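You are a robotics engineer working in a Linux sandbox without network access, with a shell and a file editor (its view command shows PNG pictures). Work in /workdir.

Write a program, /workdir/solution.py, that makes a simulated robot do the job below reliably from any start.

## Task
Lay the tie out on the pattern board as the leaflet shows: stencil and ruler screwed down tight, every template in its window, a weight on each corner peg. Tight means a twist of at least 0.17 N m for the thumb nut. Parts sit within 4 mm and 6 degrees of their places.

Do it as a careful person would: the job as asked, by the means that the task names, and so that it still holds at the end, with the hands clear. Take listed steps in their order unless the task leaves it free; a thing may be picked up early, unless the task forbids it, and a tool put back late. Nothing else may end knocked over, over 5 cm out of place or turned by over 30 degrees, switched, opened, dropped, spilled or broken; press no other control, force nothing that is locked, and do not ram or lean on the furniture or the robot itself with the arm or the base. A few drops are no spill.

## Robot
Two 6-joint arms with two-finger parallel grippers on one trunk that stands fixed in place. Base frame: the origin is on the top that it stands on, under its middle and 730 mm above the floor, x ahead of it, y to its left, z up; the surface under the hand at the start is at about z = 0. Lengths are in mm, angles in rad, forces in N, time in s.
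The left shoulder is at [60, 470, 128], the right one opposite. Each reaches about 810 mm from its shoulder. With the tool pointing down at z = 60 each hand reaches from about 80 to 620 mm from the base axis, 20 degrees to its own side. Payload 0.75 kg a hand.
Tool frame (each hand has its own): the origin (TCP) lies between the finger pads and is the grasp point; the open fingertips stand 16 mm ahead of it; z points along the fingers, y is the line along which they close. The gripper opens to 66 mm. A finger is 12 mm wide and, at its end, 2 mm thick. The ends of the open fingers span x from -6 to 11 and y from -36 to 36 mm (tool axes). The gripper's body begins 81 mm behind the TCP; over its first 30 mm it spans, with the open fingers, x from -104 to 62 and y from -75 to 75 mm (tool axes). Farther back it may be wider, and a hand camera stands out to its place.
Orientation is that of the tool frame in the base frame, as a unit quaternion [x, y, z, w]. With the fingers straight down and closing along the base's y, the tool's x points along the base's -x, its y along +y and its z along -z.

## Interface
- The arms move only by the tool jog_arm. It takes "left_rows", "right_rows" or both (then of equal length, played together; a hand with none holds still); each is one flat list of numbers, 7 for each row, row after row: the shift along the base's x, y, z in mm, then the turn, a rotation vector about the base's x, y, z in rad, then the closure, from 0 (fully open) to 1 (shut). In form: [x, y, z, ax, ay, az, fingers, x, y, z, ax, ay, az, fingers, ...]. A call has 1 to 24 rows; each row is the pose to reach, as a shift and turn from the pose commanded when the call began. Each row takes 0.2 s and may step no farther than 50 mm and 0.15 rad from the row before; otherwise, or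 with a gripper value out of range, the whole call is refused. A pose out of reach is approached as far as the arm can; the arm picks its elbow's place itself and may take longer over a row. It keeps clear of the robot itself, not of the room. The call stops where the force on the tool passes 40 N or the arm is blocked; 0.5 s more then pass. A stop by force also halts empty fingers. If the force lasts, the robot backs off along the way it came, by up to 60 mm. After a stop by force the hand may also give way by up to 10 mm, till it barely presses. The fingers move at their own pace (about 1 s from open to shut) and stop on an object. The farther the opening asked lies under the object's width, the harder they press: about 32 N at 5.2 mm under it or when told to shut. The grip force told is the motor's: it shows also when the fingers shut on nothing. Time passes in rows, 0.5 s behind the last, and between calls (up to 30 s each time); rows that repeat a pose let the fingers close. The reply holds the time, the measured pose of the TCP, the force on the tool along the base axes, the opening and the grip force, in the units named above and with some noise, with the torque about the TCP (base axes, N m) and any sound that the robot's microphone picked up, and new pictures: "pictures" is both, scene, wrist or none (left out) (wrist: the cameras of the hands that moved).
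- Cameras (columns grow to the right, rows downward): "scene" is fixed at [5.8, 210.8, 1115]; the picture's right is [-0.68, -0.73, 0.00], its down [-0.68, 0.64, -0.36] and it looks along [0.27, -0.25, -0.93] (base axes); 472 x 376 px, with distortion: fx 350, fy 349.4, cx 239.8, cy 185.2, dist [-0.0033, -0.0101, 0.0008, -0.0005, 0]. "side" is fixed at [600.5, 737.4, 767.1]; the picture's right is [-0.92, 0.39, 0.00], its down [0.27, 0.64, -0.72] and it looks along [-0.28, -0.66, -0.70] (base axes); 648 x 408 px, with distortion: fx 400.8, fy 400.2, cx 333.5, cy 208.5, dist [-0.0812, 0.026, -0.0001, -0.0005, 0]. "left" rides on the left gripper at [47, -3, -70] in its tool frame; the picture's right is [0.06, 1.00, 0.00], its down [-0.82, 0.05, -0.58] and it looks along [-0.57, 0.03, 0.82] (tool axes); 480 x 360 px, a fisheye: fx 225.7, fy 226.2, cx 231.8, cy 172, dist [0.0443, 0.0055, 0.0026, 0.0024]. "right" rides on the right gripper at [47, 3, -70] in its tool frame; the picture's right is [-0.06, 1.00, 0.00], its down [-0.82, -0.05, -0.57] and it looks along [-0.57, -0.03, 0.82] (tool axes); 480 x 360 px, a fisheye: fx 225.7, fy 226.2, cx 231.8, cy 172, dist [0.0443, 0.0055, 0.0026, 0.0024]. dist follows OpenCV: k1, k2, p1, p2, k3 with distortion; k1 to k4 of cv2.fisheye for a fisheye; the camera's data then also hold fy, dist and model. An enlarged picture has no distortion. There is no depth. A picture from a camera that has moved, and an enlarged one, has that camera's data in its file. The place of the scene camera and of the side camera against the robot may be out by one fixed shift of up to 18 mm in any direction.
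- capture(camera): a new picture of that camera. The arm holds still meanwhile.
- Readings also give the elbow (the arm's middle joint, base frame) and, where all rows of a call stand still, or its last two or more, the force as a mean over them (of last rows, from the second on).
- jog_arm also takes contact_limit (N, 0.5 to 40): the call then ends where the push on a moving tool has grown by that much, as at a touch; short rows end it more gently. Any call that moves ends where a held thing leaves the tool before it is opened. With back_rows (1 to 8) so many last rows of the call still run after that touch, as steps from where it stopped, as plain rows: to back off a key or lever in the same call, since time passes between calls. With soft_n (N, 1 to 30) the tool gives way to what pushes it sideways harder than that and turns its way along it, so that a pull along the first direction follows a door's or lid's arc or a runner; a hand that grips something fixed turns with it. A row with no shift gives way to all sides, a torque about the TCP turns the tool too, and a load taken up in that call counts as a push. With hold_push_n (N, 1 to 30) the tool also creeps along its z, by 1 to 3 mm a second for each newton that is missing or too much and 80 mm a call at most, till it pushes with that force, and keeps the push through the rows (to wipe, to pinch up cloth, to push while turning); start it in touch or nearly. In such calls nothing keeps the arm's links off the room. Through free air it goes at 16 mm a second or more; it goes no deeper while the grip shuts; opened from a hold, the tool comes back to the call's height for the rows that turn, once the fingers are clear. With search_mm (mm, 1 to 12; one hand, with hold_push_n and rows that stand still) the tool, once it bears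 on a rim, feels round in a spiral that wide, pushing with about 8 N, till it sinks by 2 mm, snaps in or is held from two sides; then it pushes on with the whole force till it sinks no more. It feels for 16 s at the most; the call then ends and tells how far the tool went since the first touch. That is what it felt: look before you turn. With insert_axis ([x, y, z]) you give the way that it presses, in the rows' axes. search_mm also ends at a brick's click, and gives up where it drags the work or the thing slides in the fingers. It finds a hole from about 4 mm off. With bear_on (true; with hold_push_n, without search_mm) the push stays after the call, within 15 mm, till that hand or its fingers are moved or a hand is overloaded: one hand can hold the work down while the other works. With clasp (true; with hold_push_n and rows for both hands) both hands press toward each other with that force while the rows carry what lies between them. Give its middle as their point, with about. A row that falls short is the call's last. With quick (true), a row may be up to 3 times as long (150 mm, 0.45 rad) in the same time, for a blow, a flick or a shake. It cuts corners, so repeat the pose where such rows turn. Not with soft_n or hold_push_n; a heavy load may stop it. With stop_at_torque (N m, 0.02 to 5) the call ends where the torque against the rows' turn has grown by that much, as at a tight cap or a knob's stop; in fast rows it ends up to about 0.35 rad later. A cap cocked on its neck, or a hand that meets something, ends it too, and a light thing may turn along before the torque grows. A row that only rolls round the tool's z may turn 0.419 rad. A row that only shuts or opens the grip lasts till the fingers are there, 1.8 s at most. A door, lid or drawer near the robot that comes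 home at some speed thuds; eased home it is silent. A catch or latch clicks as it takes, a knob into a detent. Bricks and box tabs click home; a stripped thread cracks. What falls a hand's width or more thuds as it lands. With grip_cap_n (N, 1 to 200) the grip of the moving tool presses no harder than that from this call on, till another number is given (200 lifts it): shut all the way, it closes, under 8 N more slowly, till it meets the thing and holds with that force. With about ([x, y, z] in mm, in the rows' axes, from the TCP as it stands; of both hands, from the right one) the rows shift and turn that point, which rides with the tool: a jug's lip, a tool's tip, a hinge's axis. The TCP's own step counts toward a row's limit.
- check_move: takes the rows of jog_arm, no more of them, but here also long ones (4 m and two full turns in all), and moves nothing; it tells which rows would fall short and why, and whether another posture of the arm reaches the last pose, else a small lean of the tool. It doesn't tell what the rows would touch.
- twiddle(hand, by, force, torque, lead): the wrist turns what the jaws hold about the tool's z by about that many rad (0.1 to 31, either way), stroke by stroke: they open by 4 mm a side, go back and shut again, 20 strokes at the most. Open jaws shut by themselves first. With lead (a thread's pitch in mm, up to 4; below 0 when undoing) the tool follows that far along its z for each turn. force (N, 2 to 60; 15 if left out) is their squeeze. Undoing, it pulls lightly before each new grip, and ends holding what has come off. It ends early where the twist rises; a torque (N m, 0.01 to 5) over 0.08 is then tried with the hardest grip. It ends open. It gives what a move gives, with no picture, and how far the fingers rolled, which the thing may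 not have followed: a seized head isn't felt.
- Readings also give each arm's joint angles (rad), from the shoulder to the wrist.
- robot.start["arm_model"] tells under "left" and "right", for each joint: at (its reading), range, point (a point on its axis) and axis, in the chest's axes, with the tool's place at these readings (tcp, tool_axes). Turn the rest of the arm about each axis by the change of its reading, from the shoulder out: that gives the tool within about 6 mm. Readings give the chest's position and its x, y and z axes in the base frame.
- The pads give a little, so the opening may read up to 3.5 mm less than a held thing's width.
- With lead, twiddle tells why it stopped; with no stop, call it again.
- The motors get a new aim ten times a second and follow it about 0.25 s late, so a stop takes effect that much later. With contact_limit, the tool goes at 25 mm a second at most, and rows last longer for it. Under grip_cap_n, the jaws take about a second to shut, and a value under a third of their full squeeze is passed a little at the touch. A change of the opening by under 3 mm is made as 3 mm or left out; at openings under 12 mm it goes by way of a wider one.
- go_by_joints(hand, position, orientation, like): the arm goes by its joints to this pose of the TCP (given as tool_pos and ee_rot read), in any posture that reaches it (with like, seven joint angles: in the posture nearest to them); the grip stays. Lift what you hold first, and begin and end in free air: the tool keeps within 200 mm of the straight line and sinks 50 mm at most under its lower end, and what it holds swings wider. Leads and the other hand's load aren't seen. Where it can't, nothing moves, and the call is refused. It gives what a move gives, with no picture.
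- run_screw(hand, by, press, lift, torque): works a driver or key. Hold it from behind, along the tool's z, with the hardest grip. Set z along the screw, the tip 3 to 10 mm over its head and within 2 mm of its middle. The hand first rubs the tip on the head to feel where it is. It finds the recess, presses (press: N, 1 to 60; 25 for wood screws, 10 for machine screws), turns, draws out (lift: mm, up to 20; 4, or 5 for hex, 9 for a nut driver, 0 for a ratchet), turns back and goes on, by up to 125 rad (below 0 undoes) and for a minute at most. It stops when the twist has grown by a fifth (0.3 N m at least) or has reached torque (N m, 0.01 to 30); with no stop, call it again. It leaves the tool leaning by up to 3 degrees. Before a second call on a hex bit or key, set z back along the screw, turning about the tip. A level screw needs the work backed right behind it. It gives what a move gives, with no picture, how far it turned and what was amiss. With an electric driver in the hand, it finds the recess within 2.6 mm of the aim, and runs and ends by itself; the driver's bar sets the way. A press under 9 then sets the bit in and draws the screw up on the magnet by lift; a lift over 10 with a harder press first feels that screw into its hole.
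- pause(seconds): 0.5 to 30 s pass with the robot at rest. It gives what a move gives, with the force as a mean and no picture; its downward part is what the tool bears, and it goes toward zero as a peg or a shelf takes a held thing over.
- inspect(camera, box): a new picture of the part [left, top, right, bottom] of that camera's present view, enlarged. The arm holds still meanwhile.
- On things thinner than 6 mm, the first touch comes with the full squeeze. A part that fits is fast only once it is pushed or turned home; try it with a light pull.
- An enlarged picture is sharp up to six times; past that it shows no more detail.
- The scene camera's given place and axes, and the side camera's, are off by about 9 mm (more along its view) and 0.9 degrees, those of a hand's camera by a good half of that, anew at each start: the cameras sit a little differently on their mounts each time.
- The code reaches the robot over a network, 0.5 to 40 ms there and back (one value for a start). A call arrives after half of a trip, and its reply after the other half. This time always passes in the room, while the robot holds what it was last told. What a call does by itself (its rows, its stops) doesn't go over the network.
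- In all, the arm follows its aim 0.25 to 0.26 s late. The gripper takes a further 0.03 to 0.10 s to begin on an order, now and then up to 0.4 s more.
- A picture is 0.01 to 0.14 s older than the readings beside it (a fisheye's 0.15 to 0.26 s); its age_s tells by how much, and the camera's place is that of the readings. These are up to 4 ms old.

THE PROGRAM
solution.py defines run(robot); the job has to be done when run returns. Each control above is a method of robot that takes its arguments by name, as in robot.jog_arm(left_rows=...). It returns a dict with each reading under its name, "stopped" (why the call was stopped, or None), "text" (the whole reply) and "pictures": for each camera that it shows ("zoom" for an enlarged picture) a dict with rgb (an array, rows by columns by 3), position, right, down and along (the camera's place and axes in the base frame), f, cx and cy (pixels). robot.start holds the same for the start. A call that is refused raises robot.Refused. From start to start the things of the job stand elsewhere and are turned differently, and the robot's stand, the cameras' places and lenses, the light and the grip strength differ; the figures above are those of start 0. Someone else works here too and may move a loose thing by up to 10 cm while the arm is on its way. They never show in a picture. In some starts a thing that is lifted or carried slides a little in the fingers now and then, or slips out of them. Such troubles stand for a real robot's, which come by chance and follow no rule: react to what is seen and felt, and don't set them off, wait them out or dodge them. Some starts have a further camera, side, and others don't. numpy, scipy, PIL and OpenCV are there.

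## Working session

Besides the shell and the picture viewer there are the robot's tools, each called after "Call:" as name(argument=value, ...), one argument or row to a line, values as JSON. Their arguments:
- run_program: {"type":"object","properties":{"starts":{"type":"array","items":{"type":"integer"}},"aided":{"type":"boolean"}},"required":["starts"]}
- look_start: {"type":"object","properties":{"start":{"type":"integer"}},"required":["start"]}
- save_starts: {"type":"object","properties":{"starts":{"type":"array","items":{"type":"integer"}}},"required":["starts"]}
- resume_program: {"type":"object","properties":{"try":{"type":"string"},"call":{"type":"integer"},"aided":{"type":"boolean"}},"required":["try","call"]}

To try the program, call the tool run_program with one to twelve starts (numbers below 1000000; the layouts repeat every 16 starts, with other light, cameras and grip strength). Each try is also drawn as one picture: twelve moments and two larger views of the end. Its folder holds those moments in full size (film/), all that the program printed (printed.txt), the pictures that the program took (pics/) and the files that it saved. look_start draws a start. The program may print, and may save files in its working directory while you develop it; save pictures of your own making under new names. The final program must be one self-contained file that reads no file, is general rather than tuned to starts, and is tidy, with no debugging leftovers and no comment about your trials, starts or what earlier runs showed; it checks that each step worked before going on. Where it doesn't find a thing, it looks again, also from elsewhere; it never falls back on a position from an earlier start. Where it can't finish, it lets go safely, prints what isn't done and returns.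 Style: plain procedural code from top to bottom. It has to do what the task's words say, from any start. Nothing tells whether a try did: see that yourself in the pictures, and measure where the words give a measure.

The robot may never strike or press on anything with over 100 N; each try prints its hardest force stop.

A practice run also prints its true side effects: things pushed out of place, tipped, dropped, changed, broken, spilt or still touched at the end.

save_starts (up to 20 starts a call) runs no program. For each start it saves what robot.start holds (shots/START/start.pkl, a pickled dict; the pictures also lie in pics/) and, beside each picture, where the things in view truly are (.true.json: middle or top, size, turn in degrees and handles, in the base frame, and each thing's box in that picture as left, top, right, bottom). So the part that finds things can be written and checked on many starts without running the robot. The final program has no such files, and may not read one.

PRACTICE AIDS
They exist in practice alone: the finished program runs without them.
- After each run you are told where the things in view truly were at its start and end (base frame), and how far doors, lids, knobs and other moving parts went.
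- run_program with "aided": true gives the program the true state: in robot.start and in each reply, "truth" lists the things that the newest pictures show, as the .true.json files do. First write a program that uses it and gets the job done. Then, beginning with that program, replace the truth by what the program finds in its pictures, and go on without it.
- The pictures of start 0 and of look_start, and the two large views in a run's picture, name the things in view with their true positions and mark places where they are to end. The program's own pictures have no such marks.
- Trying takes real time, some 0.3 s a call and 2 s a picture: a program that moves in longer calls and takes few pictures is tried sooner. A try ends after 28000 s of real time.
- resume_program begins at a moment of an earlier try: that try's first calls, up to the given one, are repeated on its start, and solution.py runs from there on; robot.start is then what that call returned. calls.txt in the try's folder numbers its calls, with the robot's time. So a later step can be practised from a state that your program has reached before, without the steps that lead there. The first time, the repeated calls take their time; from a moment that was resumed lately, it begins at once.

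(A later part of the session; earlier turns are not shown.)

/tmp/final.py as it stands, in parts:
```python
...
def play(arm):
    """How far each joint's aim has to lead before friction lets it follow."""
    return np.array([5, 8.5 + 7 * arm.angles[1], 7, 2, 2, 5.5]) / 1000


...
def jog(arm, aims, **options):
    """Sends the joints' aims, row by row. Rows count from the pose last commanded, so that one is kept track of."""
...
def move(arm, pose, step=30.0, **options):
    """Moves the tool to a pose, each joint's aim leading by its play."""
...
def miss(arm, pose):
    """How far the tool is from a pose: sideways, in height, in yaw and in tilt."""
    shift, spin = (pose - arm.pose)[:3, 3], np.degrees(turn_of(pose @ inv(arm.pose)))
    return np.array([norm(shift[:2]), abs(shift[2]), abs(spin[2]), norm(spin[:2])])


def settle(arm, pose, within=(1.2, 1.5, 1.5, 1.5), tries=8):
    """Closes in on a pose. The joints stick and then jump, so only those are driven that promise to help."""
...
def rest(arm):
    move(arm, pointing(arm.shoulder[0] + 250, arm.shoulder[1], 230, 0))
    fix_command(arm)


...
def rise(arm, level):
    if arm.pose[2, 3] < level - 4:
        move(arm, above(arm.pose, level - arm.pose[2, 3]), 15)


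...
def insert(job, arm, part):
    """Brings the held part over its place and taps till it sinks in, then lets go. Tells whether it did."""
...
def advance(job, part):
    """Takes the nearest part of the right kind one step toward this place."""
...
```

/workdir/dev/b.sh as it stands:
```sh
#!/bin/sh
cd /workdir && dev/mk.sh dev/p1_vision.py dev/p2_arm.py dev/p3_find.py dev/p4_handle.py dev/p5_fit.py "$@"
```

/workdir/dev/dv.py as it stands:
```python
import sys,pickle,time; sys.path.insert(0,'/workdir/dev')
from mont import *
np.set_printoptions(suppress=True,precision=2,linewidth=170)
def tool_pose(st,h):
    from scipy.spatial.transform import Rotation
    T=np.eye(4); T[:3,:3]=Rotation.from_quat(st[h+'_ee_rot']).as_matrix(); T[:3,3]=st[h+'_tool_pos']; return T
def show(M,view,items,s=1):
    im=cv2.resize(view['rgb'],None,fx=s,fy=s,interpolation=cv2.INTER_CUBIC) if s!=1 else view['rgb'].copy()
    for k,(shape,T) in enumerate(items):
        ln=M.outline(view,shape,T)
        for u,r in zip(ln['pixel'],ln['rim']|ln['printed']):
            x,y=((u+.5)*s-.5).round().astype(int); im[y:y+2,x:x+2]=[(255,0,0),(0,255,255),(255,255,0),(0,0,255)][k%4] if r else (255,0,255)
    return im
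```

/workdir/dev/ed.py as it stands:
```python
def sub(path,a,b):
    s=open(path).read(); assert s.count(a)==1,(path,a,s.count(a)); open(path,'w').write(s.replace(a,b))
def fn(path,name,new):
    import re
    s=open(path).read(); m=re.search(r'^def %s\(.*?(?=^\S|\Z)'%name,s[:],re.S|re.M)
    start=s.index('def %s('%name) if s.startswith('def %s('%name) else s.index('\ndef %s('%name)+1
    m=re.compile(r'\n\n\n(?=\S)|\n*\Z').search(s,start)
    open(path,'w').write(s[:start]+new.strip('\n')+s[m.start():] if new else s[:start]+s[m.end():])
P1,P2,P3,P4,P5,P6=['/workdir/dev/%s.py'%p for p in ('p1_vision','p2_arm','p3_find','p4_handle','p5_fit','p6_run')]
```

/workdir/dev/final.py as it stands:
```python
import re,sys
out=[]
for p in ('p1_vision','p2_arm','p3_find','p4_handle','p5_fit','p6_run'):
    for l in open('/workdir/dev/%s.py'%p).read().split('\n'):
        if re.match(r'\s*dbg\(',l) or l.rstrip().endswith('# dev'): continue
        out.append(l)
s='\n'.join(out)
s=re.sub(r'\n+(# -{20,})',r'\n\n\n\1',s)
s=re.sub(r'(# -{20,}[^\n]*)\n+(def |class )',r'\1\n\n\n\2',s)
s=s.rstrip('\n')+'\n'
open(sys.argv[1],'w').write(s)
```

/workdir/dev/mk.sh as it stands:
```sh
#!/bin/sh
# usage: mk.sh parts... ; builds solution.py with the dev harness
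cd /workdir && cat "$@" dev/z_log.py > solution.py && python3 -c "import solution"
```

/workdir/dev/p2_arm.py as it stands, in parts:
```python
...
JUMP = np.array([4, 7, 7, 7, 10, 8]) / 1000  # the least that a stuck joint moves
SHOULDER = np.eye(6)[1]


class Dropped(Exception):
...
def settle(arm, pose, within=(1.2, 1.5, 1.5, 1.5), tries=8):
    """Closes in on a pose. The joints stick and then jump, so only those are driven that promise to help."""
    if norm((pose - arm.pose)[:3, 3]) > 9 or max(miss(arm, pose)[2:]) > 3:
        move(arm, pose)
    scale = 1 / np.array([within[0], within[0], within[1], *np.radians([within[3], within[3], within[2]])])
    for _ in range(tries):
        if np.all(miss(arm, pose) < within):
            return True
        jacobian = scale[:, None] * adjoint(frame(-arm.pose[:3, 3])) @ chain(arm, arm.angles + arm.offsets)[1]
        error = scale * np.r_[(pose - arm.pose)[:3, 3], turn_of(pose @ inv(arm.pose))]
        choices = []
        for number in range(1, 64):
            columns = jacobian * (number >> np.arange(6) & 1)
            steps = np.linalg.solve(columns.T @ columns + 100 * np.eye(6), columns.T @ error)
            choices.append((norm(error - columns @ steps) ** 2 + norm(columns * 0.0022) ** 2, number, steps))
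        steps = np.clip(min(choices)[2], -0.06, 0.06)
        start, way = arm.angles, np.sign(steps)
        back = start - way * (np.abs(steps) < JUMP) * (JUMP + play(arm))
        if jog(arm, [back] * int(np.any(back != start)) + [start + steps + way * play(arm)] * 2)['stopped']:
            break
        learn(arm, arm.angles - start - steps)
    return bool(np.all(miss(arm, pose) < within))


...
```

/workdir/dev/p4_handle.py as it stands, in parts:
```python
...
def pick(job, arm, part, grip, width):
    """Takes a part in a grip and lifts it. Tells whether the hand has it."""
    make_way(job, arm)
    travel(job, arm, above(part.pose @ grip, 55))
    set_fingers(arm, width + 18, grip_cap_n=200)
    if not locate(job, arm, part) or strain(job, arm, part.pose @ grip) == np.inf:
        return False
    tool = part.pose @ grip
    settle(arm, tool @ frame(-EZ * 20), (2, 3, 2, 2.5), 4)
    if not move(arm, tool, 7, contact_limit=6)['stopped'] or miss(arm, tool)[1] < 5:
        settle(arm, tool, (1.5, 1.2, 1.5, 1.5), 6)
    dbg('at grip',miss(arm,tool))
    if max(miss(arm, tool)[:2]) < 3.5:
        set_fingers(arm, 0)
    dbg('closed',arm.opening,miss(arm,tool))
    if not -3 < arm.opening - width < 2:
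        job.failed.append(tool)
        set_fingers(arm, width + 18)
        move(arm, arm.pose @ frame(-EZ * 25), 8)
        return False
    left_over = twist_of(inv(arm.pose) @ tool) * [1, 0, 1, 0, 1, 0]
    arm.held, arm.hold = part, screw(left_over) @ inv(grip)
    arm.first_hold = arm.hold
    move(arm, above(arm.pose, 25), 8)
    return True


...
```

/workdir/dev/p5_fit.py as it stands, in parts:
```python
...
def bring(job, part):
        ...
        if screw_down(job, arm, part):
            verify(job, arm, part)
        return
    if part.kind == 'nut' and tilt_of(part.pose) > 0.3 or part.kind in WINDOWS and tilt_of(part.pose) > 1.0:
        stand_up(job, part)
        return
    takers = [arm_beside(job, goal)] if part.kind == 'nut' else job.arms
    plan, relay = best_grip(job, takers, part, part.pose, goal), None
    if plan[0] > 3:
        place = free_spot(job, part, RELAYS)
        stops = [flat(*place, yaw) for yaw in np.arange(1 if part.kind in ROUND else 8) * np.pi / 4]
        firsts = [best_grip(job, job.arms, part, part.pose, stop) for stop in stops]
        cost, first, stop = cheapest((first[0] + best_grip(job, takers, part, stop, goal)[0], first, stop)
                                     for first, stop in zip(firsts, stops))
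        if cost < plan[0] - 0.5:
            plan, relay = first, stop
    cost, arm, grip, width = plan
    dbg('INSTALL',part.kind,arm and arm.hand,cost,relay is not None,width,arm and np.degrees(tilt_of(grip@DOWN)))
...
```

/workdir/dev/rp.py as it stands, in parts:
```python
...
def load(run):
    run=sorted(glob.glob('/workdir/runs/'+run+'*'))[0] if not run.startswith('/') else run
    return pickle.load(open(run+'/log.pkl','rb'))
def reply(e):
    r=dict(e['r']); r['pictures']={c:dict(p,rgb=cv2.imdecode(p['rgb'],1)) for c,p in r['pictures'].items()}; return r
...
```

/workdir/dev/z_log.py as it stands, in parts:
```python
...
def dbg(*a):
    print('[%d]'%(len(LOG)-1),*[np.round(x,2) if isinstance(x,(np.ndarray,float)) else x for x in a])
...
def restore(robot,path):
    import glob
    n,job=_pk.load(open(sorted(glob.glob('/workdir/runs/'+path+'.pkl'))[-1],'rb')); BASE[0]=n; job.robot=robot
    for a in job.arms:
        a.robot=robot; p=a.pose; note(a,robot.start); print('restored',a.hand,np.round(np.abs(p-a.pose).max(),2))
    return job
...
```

```bash
cd /workdir; awk '/checkpoint p3/,/checkpoint p4/' runs/044_start76/dbg.txt | grep -v "  nut\|  shut\|stroke" | cut -c1-150 | head -45; echo; awk '/checkpoint p0/,/checkpoint p1/' runs/044_start70/dbg.txt | cut -c1-130 | head -20
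```

```text
checkpoint p3 305
[306] INSTALL nut left 0.28 True 24.7 0.0
[311] locate nut 0.99 79 0.43 [ 52.27 301.48   0.04] [-1.28  1.14 -0.35] 0.08
[314] at grip [0.75 0.11 0.06 0.39]
[315] closed 23.6 [0.59 0.37 0.07 0.48]
[322] hold 0.95 72 0.41 [0.27 0.23 0.25] [ 0.27 -0.69 -0.01]
[324] set down [0.67 0.28 1.04]
[327] INSTALL nut right 0.02 False 24.7 0.0
[336] locate nut 0.94 75 0.41 [141.48  -1.76  -0.84] [-0.3  -2.1  -1.55] 0.18
[338] at grip [1.12 0.33 0.12 0.08]
[339] closed 23.8 [0.8  0.07 0.12 0.13]
  [341] STOPPED stopped in row 2 (right hand): the held thing left the tool; the commanded pose is now the measured one
[341] DROPPED nut [142.94  -0.97  58.06]
[345] spot nut [146.2  -17.96  14.  ] 0.7 111 0.43 88.11 [143.77  -9.16  11.68]
[345] STAND UP nut right 9.17 88.11 37.24 [[-0.63  0.   -0.78 12.66]
 [ 0.    1.    0.    0.  ]
 [ 0.78  0.   -0.63 16.3 ]]
[350] locate nut 0.84 101 0.39 [144.04  -8.84  11.54] [ 0.26  0.33 -0.14] 89.57
[352] at grip [0.77 0.05 0.21 0.27]
[353] closed 23.6 [1.22 0.77 0.35 0.42]
[359] hold 0.83 85 0.4 [0.51 0.4  0.72] [-0.06 -0.5   0.02]
[361] set down [ 0.37  1.28 -0.76]
[368] spot nut [139.31   0.99  14.  ] 0.99 79 0.48 0.04 [140.13   1.83   0.03]
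[368] INSTALL nut right 0.01 False 24.7 0.0
[372] locate nut 0.94 75 0.4 [140.1    0.97  -0.95] [-0.03 -0.86 -0.98] 0.21
[374] at grip [0.55 0.2  0.03 0.22]
[375] closed 23.5 [0.28 0.93 0.34 0.05]
[379] hold 0.92 69 0.43 [-0.81  0.41  1.19] [ 0.01 -0.27 -0.01]
[380] sighted 0.84 524 [ 0.33 -0.26  0.05] [-0.22 -0.31  0.05]
[382] hold 0.95 71 0.43 [-0.74  0.43  1.11] [-0.05 -0.1  -0.03]
[383] sighted 0.82 507 [0.31 0.11 0.27] [-0.11 -0.35 -0.07]
[386] tap 0 3 [ 0.11  0.18 15.62] [-0.35  0.38 -0.06]
[387]     press [ 0.42  0.02 13.32] [-1.9, -2.1, 0.2]
[388]     press [ 0.14 -0.09 12.06] [-2.1, -1.3, 3.5]
[389]     press [-0.5  -0.73  7.83] [-0.4, -1.6, 0.4]
[390] down 6 [-0.45 -0.33  6.71]
  [446] STOPPED stopped in row 5 (right hand): the torque grew by the amount asked; the commanded pose is now the measured one
  [451] STOPPED stopped in row 10 (right hand): the torque grew by the amount asked; the commanded pose is now the measured one
  [458] STOPPED stopped in row 10 (right hand): the torque grew by the amount asked; the commanded pose is now the measured one
[463] sighted 0.78 484 [-0.94  0.31  0.22] [-0.02 -0.15  0.09]
[463] verify nut True 0.49 0.95 76 0.49 [-0.1  -0.16  0.68] [ 0.07  0.13 -0.03] 
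checkpoint p4 463

checkpoint p0 131
[131] INSTALL stencil left 0.68 False 32 11.46
[134] locate stencil 0.64 296 0.55 [344.07 313.15   9.64] [ 1.34 -0.27  0.04] 0.22
[138] at grip [0.21 0.62 0.14 0.49]
[139] closed 31.5 [0.21 0.62 0.14 0.49]
[145] hold 0.77 180 0.53 [ 0.47 -0.11  0.01] [-0.39 -0.07 -0.08]
[146] sighted 0.45 19 [-0.48 -0.47 -0.87] [0.13 0.11 0.  ]
[151] hold 0.83 197 0.68 [0.22 0.13 0.25] [-0.37  0.09 -0.1 ]
[153] set down [ 1.68 -0.32 -0.54]
[160] regain 0.96 551 0.79 [396.22  -5.37  24.03] 0.54
[160] INSTALL stencil left 1.36 False 32 11.46
[164] locate stencil 0.65 308 0.55 [345.05 312.64   9.56] [-0.71 -0.2   0.36] 0.27
[167] at grip [0.51 0.2  0.22 0.5 ]
[168] closed 31.5 [0.21 0.1  0.23 0.55]
[174] hold 0.76 176 0.52 [ 0.53 -0.23  0.32] [-0.64 -0.16 -0.3 ]
[175] sighted 0.44 25 [0.02 5.35 1.81] [-0.04  0.03  0.12]
[180] hold 0.84 196 0.69 [0.42 0.1  0.1 ] [-0.36  0.08 -0.2 ]
[182] set down [ 1.1  -1.29 -0.19]
[189] regain 0.95 555 0.8 [396.46  -5.7   24.23] 0.53
[189] INSTALL stencil left 2.07 False 32 11.46
```

```bash
cd /workdir/dev; cat > /tmp/q.py <<'EOF'
import sys; sys.path.insert(0,'/workdir/dev')
from rp import *
L=load('044_start67')
for i in [*range(330,335),*range(453,457),*range(465,468),*range(477,482)]:
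    e=L[i]; r=e['r']
    if 'right_tool_pos' in r: print(i,e['name'],{k:v for k,v in e['kw'].items() if 'rows' not in k},r['right_tool_pos'],r['right_ft_force'],r['right_elbow'],r['stopped'],[l for l in r['text'].split('\n') if ':' not in l[:25]][:3])
print(L[455]['r']['text'][:900])
EOF
python3 /tmp/q.py | cut -c1-420; sed -n '/^\[344\]/,/^\[442\]/p' ../runs/044_start67/dbg.txt | grep "tap\|press" | cut -c1-90 | head -40
```

```text
330 jog_arm {} [32.0, 134.5, 42.3] [-1.0, -5.3, -0.5] [46.1, -222.1, 307.0] None ["right joints allow a turn about the tool's z of: [2.967, -2.269]"]
331 jog_arm {'contact_limit': 6} [31.6, 140.1, 17.9] [0.9, -6.5, 1.2] [44.9, -212.9, 294.0] None ["right joints allow a turn about the tool's z of: [2.793, -2.269]"]
332 jog_arm {} [31.5, 141.7, 22.8] [-0.3, -1.5, -0.4] [44.9, -212.9, 294.0] None ["right joints allow a turn about the tool's z of: [2.967, -2.269]"]
333 jog_arm {} [32.0, 139.4, 17.8] [-0.1, 2.1, 1.4] [44.9, -212.9, 294.0] None ["right joints allow a turn about the tool's z of: [2.967, -2.269]"]
334 jog_arm {} [32.1, 139.4, 20.2] [-0.8, -3.3, -0.8] [46.1, -212.9, 294.1] None ["right joints allow a turn about the tool's z of: [2.967, -2.269]"]
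454 jog_arm {} [31.7, 136.7, 42.1] [0.1, 7.9, -0.3] [44.0, -195.0, 259.9] None ["right joints allow a turn about the tool's z of: [2.967, -2.443]"]
455 jog_arm {'contact_limit': 6} [32.6, 137.6, 30.9] [-0.3, 8.1, -0.6] [44.1, -192.0, 255.0] stopped in row 2 (right hand): the force on the tool changed by as much as was asked; the commanded pose now lies on the row's line, as far along as the tool got ["right joints allow a turn about the tool's z of: [2.967, -2.443]", "stopped in row 2 (right hand): the force on the tool changed by as much as was asked; the comma
456 jog_arm {} [32.7, 136.1, 31.2] [0.1, 5.3, -0.5] [44.1, -192.0, 255.0] None ["right joints allow a turn about the tool's z of: [2.967, -2.443]"]
466 jog_arm {} [38.1, 134.2, 39.3] [0.6, 8.2, -0.4] [78.1, -199.0, 267.9] None ["right joints allow a turn about the tool's z of: [4.014, -1.92]"]
467 jog_arm {'contact_limit': 6} [37.4, 135.2, 30.1] [-0.3, 6.1, -0.7] [78.2, -197.0, 265.0] stopped in row 3 (right hand): the force on the tool changed by as much as was asked; the commanded pose now lies on the row's line, as far along as the tool got ["right joints allow a turn about the tool's z of: [4.014, -1.92]", "stopped in row 3 (right hand): the force on the tool changed by as much as was asked; the comman
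478 jog_arm {} [31.7, 134.6, 41.1] [-1.9, 9.8, -0.5] [45.2, -196.0, 264.0] None ["right joints allow a turn about the tool's z of: [2.967, -2.269]"]
479 jog_arm {} [32.6, 135.9, 38.1] [-0.5, 4.7, -0.2] [45.2, -196.0, 264.0] None ["right joints allow a turn about the tool's z of: [2.967, -2.443]"]
480 jog_arm {} [33.0, 136.0, 41.9] [-0.6, -2.8, -1.6] [45.2, -196.0, 264.0] None ["right joints allow a turn about the tool's z of: [2.967, -2.443]"]
481 jog_arm {'contact_limit': 6} [33.0, 137.2, 36.3] [-0.8, 1.3, -1.1] [45.0, -195.0, 260.1] stopped in row 2 (right hand): the force on the tool changed by as much as was asked; the commanded pose now lies on the row's line, as far along as the tool got ["right joints allow a turn about the tool's z of: [2.967, -2.443]", "stopped in row 2 (right hand): the force on the tool changed by as much as was asked; the comma
time_s: 639.0
left_tool_pos: [314.9, 457.6, 235.9]
left_ee_rot: [0.006, 0.999, -0.037, 0.018]
left_ft_force: [0.4, -0.5, 0.0]
left_wrist_torque: [-0.01, 0.01, -0.01]
left_gripper_width: 38.6
left_grasp_force: 0.1
left_joint angles: [-0.009, -0.367, 0.0, 1.92, 0.073, 1.555, -0.021]
left_elbow: [8.0, 470.1, 429.1]
right_tool_pos: [32.6, 137.6, 30.9]
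right_ee_rot: [-0.7, 0.71, 0.047, 0.065]
right_ft_force: [-0.3, 8.1, -0.6]
right_wrist_torque: [0.05, 0.06, 0.01]
right_gripper_width: 42.4
right_grasp_force: 0.1
right_joint angles: [1.628, 0.948, 0.0, 0.712, -0.037, 1.326, 0.075]
right_elbow: [44.1, -192.0, 255.0]
right joints allow a turn about the tool's z of: [2.967, -2.443]
chest position: [0.1, -0.0, 128.0]
chest axes: [[1.0, 0.0, 0.0], [0.0, 1.0, 0.0], [0.0, 0.0, 1.0]]
stopped in row 2 (right hand): the force on the tool changed by as much as was asked; the commanded pose now lies on th
[347] tap 0 2 [ 0.24 -0.24 14.96] [-0.02  0.04  0.41]
[348]     press [-0.7  -0.85 12.44] [-1.2, -3.0, 0.7]
[349]     press [-0.47 -0.84 12.25] [-3.0, -5.1, 6.6]
[358] tap 1 6 [ 0.39  0.58 15.14] [0.19 0.01 0.39]
[359]     press [ 0.41  0.8  13.74] [-0.5, 0.7, 0.8]
[360]     press [ 0.51  0.9  13.14] [0.8, -1.4, 4.1]
[367] tap 2 4 [-0.2   0.6  15.47] [ 0.    0.66 -0.02]
[368]     press [-0.85  0.66 13.42] [-0.5, -0.9, 2.1]
[369]     press [-0.88  0.64 13.4 ] [-1.0, -2.6, 5.5]
[381] tap 3 9 [ 0.95  1.25 16.96] [-0.02  0.19 -0.01]
[382]     press [ 0.2   1.66 16.04] [-1.0, -0.6, 0.0]
[383]     press [-0.27  1.69 13.06] [-1.9, -1.9, 3.4]
[384]     press [-0.08  1.77 13.14] [-4.2, -2.4, 6.0]
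[391] tap 4 4 [ 1.26  0.53 14.1 ] [ 0.18  0.26 -0.2 ]
[392]     press [-0.16  0.06 13.13] [-2.5, -3.1, 4.7]
[400] tap 5 5 [-0.33  1.22 14.55] [-0.12  0.57  0.87]
[401]     press [-0.14  1.21 13.43] [-0.3, -1.7, 3.1]
[402]     press [-0.14  1.21 13.43] [-1.1, -2.6, 5.6]
[409] tap 6 4 [ 1.    1.46 13.93] [ 0.07  0.23 -0.15]
[410]     press [ 2.34  1.14 13.32] [-0.8, -1.5, 2.7]
[411]     press [ 2.52  1.56 13.32] [-1.7, -1.9, 5.1]
[423] tap 7 9 [ 1.99  0.72 15.77] [ 0.23  0.57 -0.08]
[424]     press [ 1.21  1.41 13.52] [-1.7, -1.1, 1.3]
[425]     press [ 1.43  1.43 13.55] [-2.9, -3.8, 5.5]
[430] tap 8 2 [-0.15  0.35 15.95] [-0.05  0.46  0.27]
[431]     press [-0.17  0.2  14.61] [-1.3, -0.8, 0.7]
[432]     press [-0.65  0.14 13.03] [-1.6, -3.7, 3.6]
[433]     press [-0.65  0.14 13.03] [-3.7, -4.7, 9.1]
```

```bash
cd /workdir/dev; cat > /tmp/q.py <<'EOF'
import sys; sys.path.insert(0,'/workdir/dev')
from rp import *
import re
from scipy.spatial.transform import Rotation as R
np.set_printoptions(suppress=True,precision=1,linewidth=200)
for d in sorted(glob.glob('/workdir/runs/0*')):
    n=d.split('/')[-1]
    if n[:3] not in ('031','036','041','043','044'): continue
    try: L=load(d)
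    except Exception: continue
    grips=[(int(m[1]),m[2]) for m in re.finditer(r'\[(\d+)\] at grip (.*)',open(d+'/dbg.txt').read())]
    for i,e in enumerate(L):
        if e['kw'].get('contact_limit')==6 and e['r']['stopped']:
            h='left' if 'left_rows' in e['kw'] else 'right'; r=e['r']; p=L[i-1]['r']
            j,g=next((j,g) for j,g in grips if j>=i)
            z=R.from_quat(r[h+'_ee_rot']).as_matrix()[:,2]
            f=np.array(r[h+'_ft_force']); f0=np.array(p[h+'_ft_force'])
            print(n,i,h,'pos',np.array(r[h+'_tool_pos']),'f0',f0,'f',f,'axial %.1f'%(-f@z),'then dz %.1f'%(L[j]['r'][h+'_tool_pos'][2]-r[h+'_tool_pos'][2]),'final',g)
EOF
python3 /tmp/q.py
```

```text
031_start32 912 left pos [145.8  -3.3  20.4] f0 [-0.8  1.7 -0.2] f [0.  1.3 0.8] axial 0.8 then dz 0.3 final [0.64 0.36 0.06 0.77]
031_start34 903 left pos [139.1  -6.3  16.9] f0 [ 0.1 -1.2  1.6] f [-0.8  1.6  2.4] axial 2.4 then dz 0.0 final [1.09 0.14 0.08 0.3 ]
036_start40 948 left pos [146.9   2.1  16.2] f0 [-0.2 -1.1  0.6] f [ 0.5 -0.9  1.2] axial 1.2 then dz 0.0 final [0.96 0.38 0.   0.17]
036_start41 830 left pos [145.1  -0.2  16.5] f0 [ 0.3 -0.1  0.6] f [-0.1  0.2  1.3] axial 1.3 then dz 0.0 final [0.81 0.49 0.11 0.15]
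036_start43 357 left pos [440.  283.6  29.1] f0 [-3.3  2.3  0.3] f [-4.2  1.3  0.6] axial -2.1 then dz -10.8 final [1.4  0.55 0.18 0.79]
036_start43 385 left pos [421.8 282.7  33. ] f0 [-4.6  1.8 -0.3] f [-4.   2.3  0.1] axial -2.5 then dz -11.5 final [1.27 0.59 0.05 0.23]
036_start46 469 left pos [496.7 257.1  27.9] f0 [-4.6  1.5  0.5] f [-0.1 -0.2  0.7] axial 0.6 then dz 205.5 final [383.16 207.93  15.71  10.97]
036_start47 337 right pos [266.6  12.6  35.7] f0 [-0.1  0.   2. ] f [-0.4 -1.4 -1. ] axial -1.0 then dz -4.1 final [3.35 0.51 0.43 1.22]
036_start51 876 left pos [135.9  -8.2  20.9] f0 [-1.   0.1  1.3] f [-0.1 -1.6  1.6] axial 1.5 then dz 0.0 final [0.78 0.21 0.17 0.07]
041_start56 1183 right pos [ 278.6 -317.4   24.7] f0 [-0.5  1.1  2.4] f [1.4 1.9 2.2] axial 2.2 then dz 0.0 final [1.03 0.24 0.41 0.15]
041_start57 899 left pos [144.8  -0.1  16.6] f0 [-0.4 -1.   1.6] f [ 0.1  1.  -0.7] axial -0.7 then dz 0.0 final [0.72 0.22 0.02 0.17]
041_start57 952 right pos [ 322.9 -194.7   36.6] f0 [-1.  -0.4  0.2] f [-0.7 -1.9  2.2] axial 2.8 then dz -0.2 final [2.75 5.58 0.05 0.36]
041_start57 968 right pos [ 317.4 -188.5   33.1] f0 [ 1.   1.1 -1.8] f [1.1 1.3 1. ] axial 0.2 then dz -0.1 final [1.27 0.99 0.19 0.91]
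041_start60 384 right pos [ 354.4 -349.9   21.9] f0 [1.3 1.  1.8] f [ 0.3 -0.6  2.6] axial 2.4 then dz -0.5 final [5.24 9.96 1.09 1.1 ]
041_start60 397 right pos [ 356.1 -341.1   23.7] f0 [2.  0.5 1.7] f [ 0.8 -1.6  1. ] axial 1.6 then dz -0.7 final [1.87 3.13 0.08 0.61]
041_start66 837 left pos [347.9 148.9  55.8] f0 [ 0.7 -0.8  1.2] f [-0.6  1.3  0.1] axial 0.1 then dz -0.5 final [ 1.39 12.65  0.05  0.83]
041_start66 849 left pos [347.  150.8  55.5] f0 [ 0.2 -0.3  1. ] f [-0.9  1.2 -0.6] axial -0.6 then dz -0.2 final [ 2.88 12.47  0.01  0.86]
043_start57 11 right pos [ 322.3 -195.3   36.6] f0 [-1.8 -1.9  0.2] f [0.8 1.5 1.4] axial 0.6 then dz 0.0 final [2.81 5.59 0.33 0.4 ]
044_start65 831 right pos [ 514.6 -345.8   42.1] f0 [-6.4 -1.5 -0.7] f [5.3 1.9 0.2] axial 2.1 then dz 0.0 final [6.06 8.2  0.08 0.17]
044_start67 455 right pos [ 32.6 137.6  30.9] f0 [ 0.1  7.9 -0.3] f [-0.3  8.1 -0.6] axial -1.9 then dz 0.0 final [3.4  8.16 0.06 0.41]
044_start67 467 right pos [ 37.4 135.2  30.1] f0 [ 0.6  8.2 -0.4] f [-0.3  6.1 -0.7] axial -1.9 then dz 0.0 final [6.18 8.64 0.34 0.16]
044_start67 481 right pos [ 33.  137.2  36.3] f0 [-0.6 -2.8 -1.6] f [-0.8  1.3 -1.1] axial -1.3 then dz 0.0 final [ 3.54 13.78  0.15  0.22]
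044_start70 957 left pos [138.2  -2.2  15.9] f0 [-1.1  2.1  0.3] f [-0.5  1.   2.2] axial 2.2 then dz 0.3 final [1.38 0.25 0.04 0.85]
```

```bash
cd /workdir/dev; cat > /tmp/q.py <<'EOF'
import sys; sys.path.insert(0,'/workdir/dev')
from rp import *
import re
np.set_printoptions(suppress=True,precision=1,linewidth=200)
for n,h,lo,hi in (('041_start66','left',838,842),('041_start66','left',850,856),('041_start57','right',953,957),('041_start60','right',385,387),('041_start60','right',398,403)):
    L=load(n); print(n,[np.array(L[i]['r'][h+'_ft_force']) for i in range(lo,hi+1)])
# upward force after the last call before each grip, and in all unguarded short jogs
fz=[]
for d in sorted(glob.glob('/workdir/runs/04[14]*')):
    L=load(d)
    for i,e in enumerate(L):
        if e['name']=='jog_arm' and e['r']:
            h='left' if 'left_rows' in e['kw'] else 'right'
            rows=np.array(e['kw'][h+'_rows']).reshape(-1,7)
            fz.append((e['r'][h+'_ft_force'][2],d.split('/')[-1],i,len(rows),[k for k in e['kw'] if 'rows' not in k],e['r'][h+'_gripper_width']))
fz.sort(key=lambda t:-t[0]); z=np.array([f[0] for f in fz]); print(len(z),[(t,int((z>t).sum())) for t in (5,8,10,12,15,20)])
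for f in fz[:30]: print(f)
EOF
python3 /tmp/q.py
```

```text
041_start66 [array([-3.2,  5.5, 22.6]), array([-3.9,  5. , 28.6]), array([-6.8,  8.3, 31.3]), array([-8.9, 11.2, 33.8]), array([ 1.7, -0.4,  2.1])]
041_start66 [array([-3. ,  4.4, 23.1]), array([-7.3,  7.7, 23.5]), array([-7. , 10.2, 27.5]), array([-7.8, 10.2, 27.2]), array([-7.6,  9.3, 27.3]), array([-7.4, 10.5, 27.7]), array([-6.5,  9.8, 26.8])]
041_start57 [array([ -8.2, -11. ,  21.2]), array([-11.5, -15.5,  29.3]), array([-11.5, -16.9,  31.7]), array([-11.8, -18.7,  31.2]), array([-1.3, -2.5,  5.5])]
041_start60 [array([-11.9, -14.7,  27.3]), array([-13.9, -14.6,  34.2]), array([-2.3, -1.2,  6.4])]
041_start60 [array([-5.7, -4.3, 11.4]), array([-4.9, -4.1, 15.5]), array([-5.6, -4. , 16.5]), array([-2.5, -1.9, 15.4]), array([-2.3, -1.7, 16.9]), array([-4.5, -3. , 19.9])]
18079 [(5, 401), (8, 79), (10, 36), (12, 27), (15, 24), (20, 18)]
(34.2, '041_start60', 386, 3, [], 44.6)
(33.8, '041_start66', 841, 3, [], 66.0)
(31.7, '041_start57', 955, 3, [], 66.0)
(31.3, '041_start66', 840, 3, [], 66.0)
(31.2, '041_start57', 956, 2, [], 66.0)
(29.3, '041_start57', 954, 3, [], 66.0)
(28.6, '041_start66', 839, 3, [], 66.0)
(27.7, '041_start66', 855, 3, [], 66.0)
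(27.6, '041_start66', 857, 3, [], 66.0)
(27.5, '041_start66', 852, 3, [], 66.0)
(27.3, '041_start60', 385, 2, [], 44.8)
(27.3, '041_start66', 854, 3, [], 66.0)
(27.2, '041_start66', 853, 3, [], 66.0)
(26.8, '041_start66', 856, 3, [], 66.0)
(23.5, '041_start66', 851, 3, [], 66.0)
(23.1, '041_start66', 850, 2, [], 66.0)
(22.6, '041_start66', 838, 2, [], 66.0)
(21.2, '041_start57', 953, 2, [], 66.0)
(19.9, '041_start60', 403, 3, [], 43.2)
(16.9, '041_start60', 402, 3, [], 43.2)
(16.5, '041_start60', 400, 3, [], 43.5)
(16.2, '041_start60', 405, 3, [], 40.5)
(15.5, '041_start60', 399, 3, [], 43.7)
(15.4, '041_start60', 401, 3, [], 43.2)
(12.3, '041_start58', 203, 5, [], 44.2)
(12.2, '044_start63', 877, 3, [], 48.7)
(12.2, '044_start69', 791, 4, [], 48.3)
(11.4, '041_start60', 398, 2, [], 44.0)
(11.2, '041_start56', 899, 1, [], 12.9)
(11.0, '041_start61', 559, 1, [], 9.1)
```

```bash
cd /workdir/dev; grep -h "INSTALL nut" ../runs/0{31,36,41,44}*/dbg.txt | awk '$5>0.7{print $4,$5,$6,$8}' | sort | uniq -c | head -20
cat > /tmp/ed2.py <<'EOF'
import sys; sys.path.insert(0,'/workdir/dev')
from ed import *
sub(P2,'''        if jog(arm, [back] * int(np.any(back != start)) + [start + steps + way * play(arm)] * 2)['stopped']:
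            break
''','''        reply = jog(arm, [back] * int(np.any(back != start)) + [start + steps + way * play(arm)] * 2)
        if reply['stopped'] or reply[arm.hand + '_ft_force'][2] > BLOCKED:
            break
''')
sub(P2,'''SHOULDER = np.eye(6)[1]
''','''SHOULDER = np.eye(6)[1]
BLOCKED = 14.0  # a push on the tool, in N, that the joints' friction doesn't account for
''')
sub(P4,'''    if not move(arm, tool, 7, contact_limit=6)['stopped'] or miss(arm, tool)[1] < 5:
        settle(arm, tool, (1.5, 1.2, 1.5, 1.5), 6)
''','''    for limit in (6, BLOCKED):
        if not move(arm, tool, 7, contact_limit=limit)['stopped'] or miss(arm, tool)[1] < 5:
            settle(arm, tool, (1.5, 1.2, 1.5, 1.5), 6)
            break
''')
sub(P5,'''    if plan[0] > 3:
''','''    if plan[0] > (1.2 if part.kind == 'nut' else 3):
''')
EOF
python3 /tmp/ed2.py; cd /workdir; cat > dev/e26.py <<'EOF'

def review(job): pass
def withdraw(job,arm):
    rise(arm,130); rest(arm)
def run(robot):
    job=restore(robot,'044_start67/cp_p3')
    part=job.parts[3]
    for _ in range(6):
        if not part.done: advance(job,part)
    for arm in job.arms: withdraw(job,arm)
    print([p.kind for p in job.parts if not p.done])
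EOF
dev/b.sh dev/e26.py; grep -B3 -A12 "^\[831\]" runs/044_start65/dbg.txt | cut -c1-120 | head -20; grep checkpoint runs/044_start65/dbg.txt | sed -n 9,12p
```

```text
      1 left 0.71 True 11.46
      1 left 0.77 True 11.46
      2 left 0.88 True 11.46
      1 left 0.9 True 11.46
      1 left 0.95 True 11.46
      1 left 0.96 True 11.46
      1 left 1.22 True 11.46
      1 left 1.25 True 11.46
      1 left 1.28 True 11.46
      1 left 1.32 True 11.46
      1 left 1.34 True 11.46
      1 left 2.04 False 21.77
      1 left 2.05 True 11.46
      1 left 2.07 True 21.77
      1 left 2.09 True 21.77
      1 left 2.1 True 11.46
      2 left 2.17 False 21.77
      1 left 2.19 False 21.77
      1 left 2.73 True 11.46
      1 left 2.76 True 11.46
[823] INSTALL pink right 2.96 False 14 21.77
  [824] left hand out of reach, approached as far as the arm can: row 2 (row 2: the arm is stretched; short by 10.0 mm a
[829] locate pink 1.0 83 0.45 [ 492.94 -349.25   11.2 ] [0.   0.9  2.06] 0.07
[831] at grip [6.06 8.2  0.08 0.17]
[831] closed 31.9 [6.06 8.2  0.08 0.17]
[833] INSTALL pink right 0.17 True 10 0.0
[838] locate pink 0.94 129 0.4 [ 492.5  -349.98   10.31] [-0.44 -0.73 -0.89] 1.69
[843] at grip [0.71 0.68 0.07 0.6 ]
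[844] closed 9.0 [1.19 0.75 0.22 0.49]
[850] hold 0.88 78 0.47 [ 0.33  0.32 -0.24] [ 0.87 -1.66 -0.11]
[852] set down [-0.29  0.94  0.88]
[855] INSTALL pink left 0.1 False 10 0.0
[864] locate pink 0.97 118 0.37 [139.56  -0.99   1.47] [ 0.39 -0.71  0.75] 0.52
[867] at grip [0.78 0.41 0.19 0.58]
[868] closed 9.0 [0.59 0.84 0.19 0.23]
[872] hold 0.91 123 0.45 [-0.59  0.1   1.2 ] [-1.22  1.43 -0.25]
[873] sighted 0.8 430 [-0.1   0.1  -0.65] [-0.12  0.02 -0.13]
checkpoint p8 729
checkpoint p9 767
checkpoint p10 823
checkpoint p11 891
```

Call:
resume_program(
  try="044_start67",
  call=320,
)

```text
start 67: the program ran to its end; ended at 700 s after 124 calls; force stops 0; side effects: none; picture: runs/045_start67/film.png
truly, at the start (base frame, mm): pattern board middle [394.0, -26.0, 28.0], turned -90.0 degrees; tie stencil middle [330.0, 355.0, 21.0], turned -19.0 degrees; guide ruler middle [229.0, -25.0, 20.0], turned -90.0 degrees; knot template middle [307.0, -359.0, 21.0], turned 2.0 degrees; upper blade template middle [469.0, -330.0, 21.0], turned -165.0 degrees; middle blade template middle [369.0, -450.0, 21.0], turned 17.0 degrees; lower blade template middle [307.0, -275.0, 21.0], turned -100.0 degrees; tip template middle [487.0, -428.0, 21.0], turned 170.0 degrees; collar template middle [387.0, -353.0, 21.0], turned -28.0 degrees; collar template middle [387.0, -281.0, 21.0], turned -75.0 degrees; pattern weight middle [228.0, 160.0, 20.0], turned -90.0 degrees; pattern weight middle [225.0, -210.0, 20.0], turned -90.0 degrees; pattern weight middle [225.0, -300.0, 20.0], turned -90.0 degrees; pattern weight middle [224.0, -390.0, 20.0], turned -90.0 degrees; thumb nut middle [80.0, 249.0, 8.0], turned 140.0 degrees; thumb nut middle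 [125.0, 155.0, 8.0], turned -111.0 degrees
truly, at the end (base frame, mm): pattern board middle [391.0, -25.0, 28.0], turned -90.0 degrees; tie stencil middle [391.0, -25.0, 37.0], turned -90.0 degrees; guide ruler middle [328.0, -25.0, 31.0], turned -90.0 degrees; knot template middle [307.0, -359.0, 21.0], turned 2.0 degrees; upper blade template middle [469.0, -330.0, 21.0], turned -165.0 degrees; middle blade template middle [369.0, -450.0, 21.0], turned 17.0 degrees; lower blade template middle [307.0, -275.0, 21.0], turned -100.0 degrees; tip template middle [487.0, -428.0, 21.0], turned 170.0 degrees; collar template middle [387.0, -353.0, 21.0], turned -28.0 degrees; collar template middle [387.0, -281.0, 21.0], turned -75.0 degrees; pattern weight middle [228.0, 160.0, 20.0], turned -90.0 degrees; pattern weight middle [225.0, -210.0, 20.0], turned -90.0 degrees; pattern weight middle [225.0, -300.0, 20.0], turned -90.0 degrees; pattern weight middle [224.0, -390.0, 20.0], turned -90.0 degrees; thumb nut middle [329.0, 70.0, 41.0], turned 163.0 degrees; thumb nut middle [328.0, -120.0, 41.0], turned -95.0 degrees
['blue', 'red', 'orange', 'purple', 'yellow', 'teal', 'pink', 'weight', 'weight', 'weight', 'weight']
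```

```bash
cd /workdir; grep -v "press\|  nut\|  shut\|stroke\|hold\|sighted" runs/045_start67/dbg.txt | cut -c1-110 | head -14; python3 - <<'EOF'
import re,numpy as np
last=''
for l in open('/workdir/runs/044_start76/dbg.txt'):
    if 'INSTALL' in l: last=l.strip()[:40]
    m=re.match(r'\[(\d+)\] sighted (\S+) (\d+) \[([^\]]*)\]',l)
    if m and np.hypot(*np.array(m[4].split(),float)[:2])>2.5: print(last,'|',l.strip()[:80])
EOF
python3 dev/final.py /workdir/solution.py; awk 'length>120' solution.py; python3 dev/unused.py solution.py; wc -l solution.py; grep -n "dbg\|# dev\|LOG\|TRUTH\|open(\|pickle\|truth" solution.py; python3 -c "import solution"; grep -n "#" solution.py | cut -c1-150
```

```text
restored left 0.1
restored right 2.48
[0] INSTALL nut left 0.08 True 24.7 0.0
[5] locate nut 0.99 79 0.42 [ 24.08 152.18   1.27] [-1.78 -0.73  0.5 ] 0.35
[7] at grip [0.19 0.33 0.02 0.39]
[8] closed 23.5 [0.77 0.44 0.1  0.17]
[17] set down [ 1.63 -1.23  1.43]
[20] INSTALL nut right 0.03 False 24.7 0.0
[29] locate nut 0.91 73 0.44 [140.61  -0.56   1.15] [-1.03  1.04 -0.27] 0.34
[33] at grip [0.41 0.29 0.16 0.53]
[34] closed 23.8 [0.61 0.27 0.18 0.6 ]
[47] tap 0 5 [ 0.21  0.71 15.33] [ 0.57 -0.05  0.07]
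[50] down 6 [ 0.48 -0.27  7.89]
  [104] STOPPED stopped in row 3 (right hand): the torque grew by the amount asked; the commanded pose is now 
[862] INSTALL weight right 0.0 False 50  | [876] sighted 0.81 480 [ 1.79 -2.08  0.17] [-0.02 -0.34 -0.05]
unused def run
undefined []
no docstring ['joined', 'placed', 'board_shape', 'inside', 'run']
1860 solution.py
17:# ---------------------------------------------------------------- geometry
140:# ---------------------------------------------------------------- shapes: edge samples and the bodies that hide them
236:# ---------------------------------------------------------------- the parts
323:# ---------------------------------------------------------------- pictures
325:# Hue, its tolerance, and the least and greatest strength, in the plane of log(red / green) and log(blue / green).
555:# ---------------------------------------------------------------- the arms
560:JUMP = np.array([4, 7, 7, 7, 10, 8]) / 1000  # the least that a stuck joint moves
562:BLOCKED = 14.0  # a push on the tool, in N, that the joints' friction doesn't account for
795:# ---------------------------------------------------------------- calibration
797:# What may be off: the board's pose; then for each arm its joints' zeros and its camera's mount.
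800:# A place in the board's axes, and the tool's roll and leans there.
882:# ---------------------------------------------------------------- finding parts
889:# Each kind of part as convex bodies and holes, its tint, and the area that it covers from above.
1070:# ---------------------------------------------------------------- the job and the search for its parts
1073:# Where the left hand looks from, as x, y and yaw; the right hand's stands are mirrored.
1252:# ---------------------------------------------------------------- choosing grips
1254:# Points on the hand in the tool frame: its rail, the bracket on one side and the camera on the other.
1391:# ---------------------------------------------------------------- picking up and setting down
1393:CLEAR = 64.0  # the height at which things pass over everything on the table
1496:# ---------------------------------------------------------------- fitting parts
1501:SHOVE = {'blue': 0.0, 'orange': -1.5, 'purple': -2.3}  # along the tie, to leave room for the pieces to come
1503:RELAYS = [(140, 0, 0), (130, 70, 0), (130, -70, 0), (100, 0, 0)]  # where a part may be put down for either arm
1504:STANDING_SPOTS = ((0, 290), (-50, 340), (60, 260))  # where a fallen part may be stood up, in the board's axes
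1505:ROLL, TIGHT = 2.7, 0.18  # half of a stroke's turn; the least twist to ask for, in N m
1810:# ---------------------------------------------------------------- the job
```

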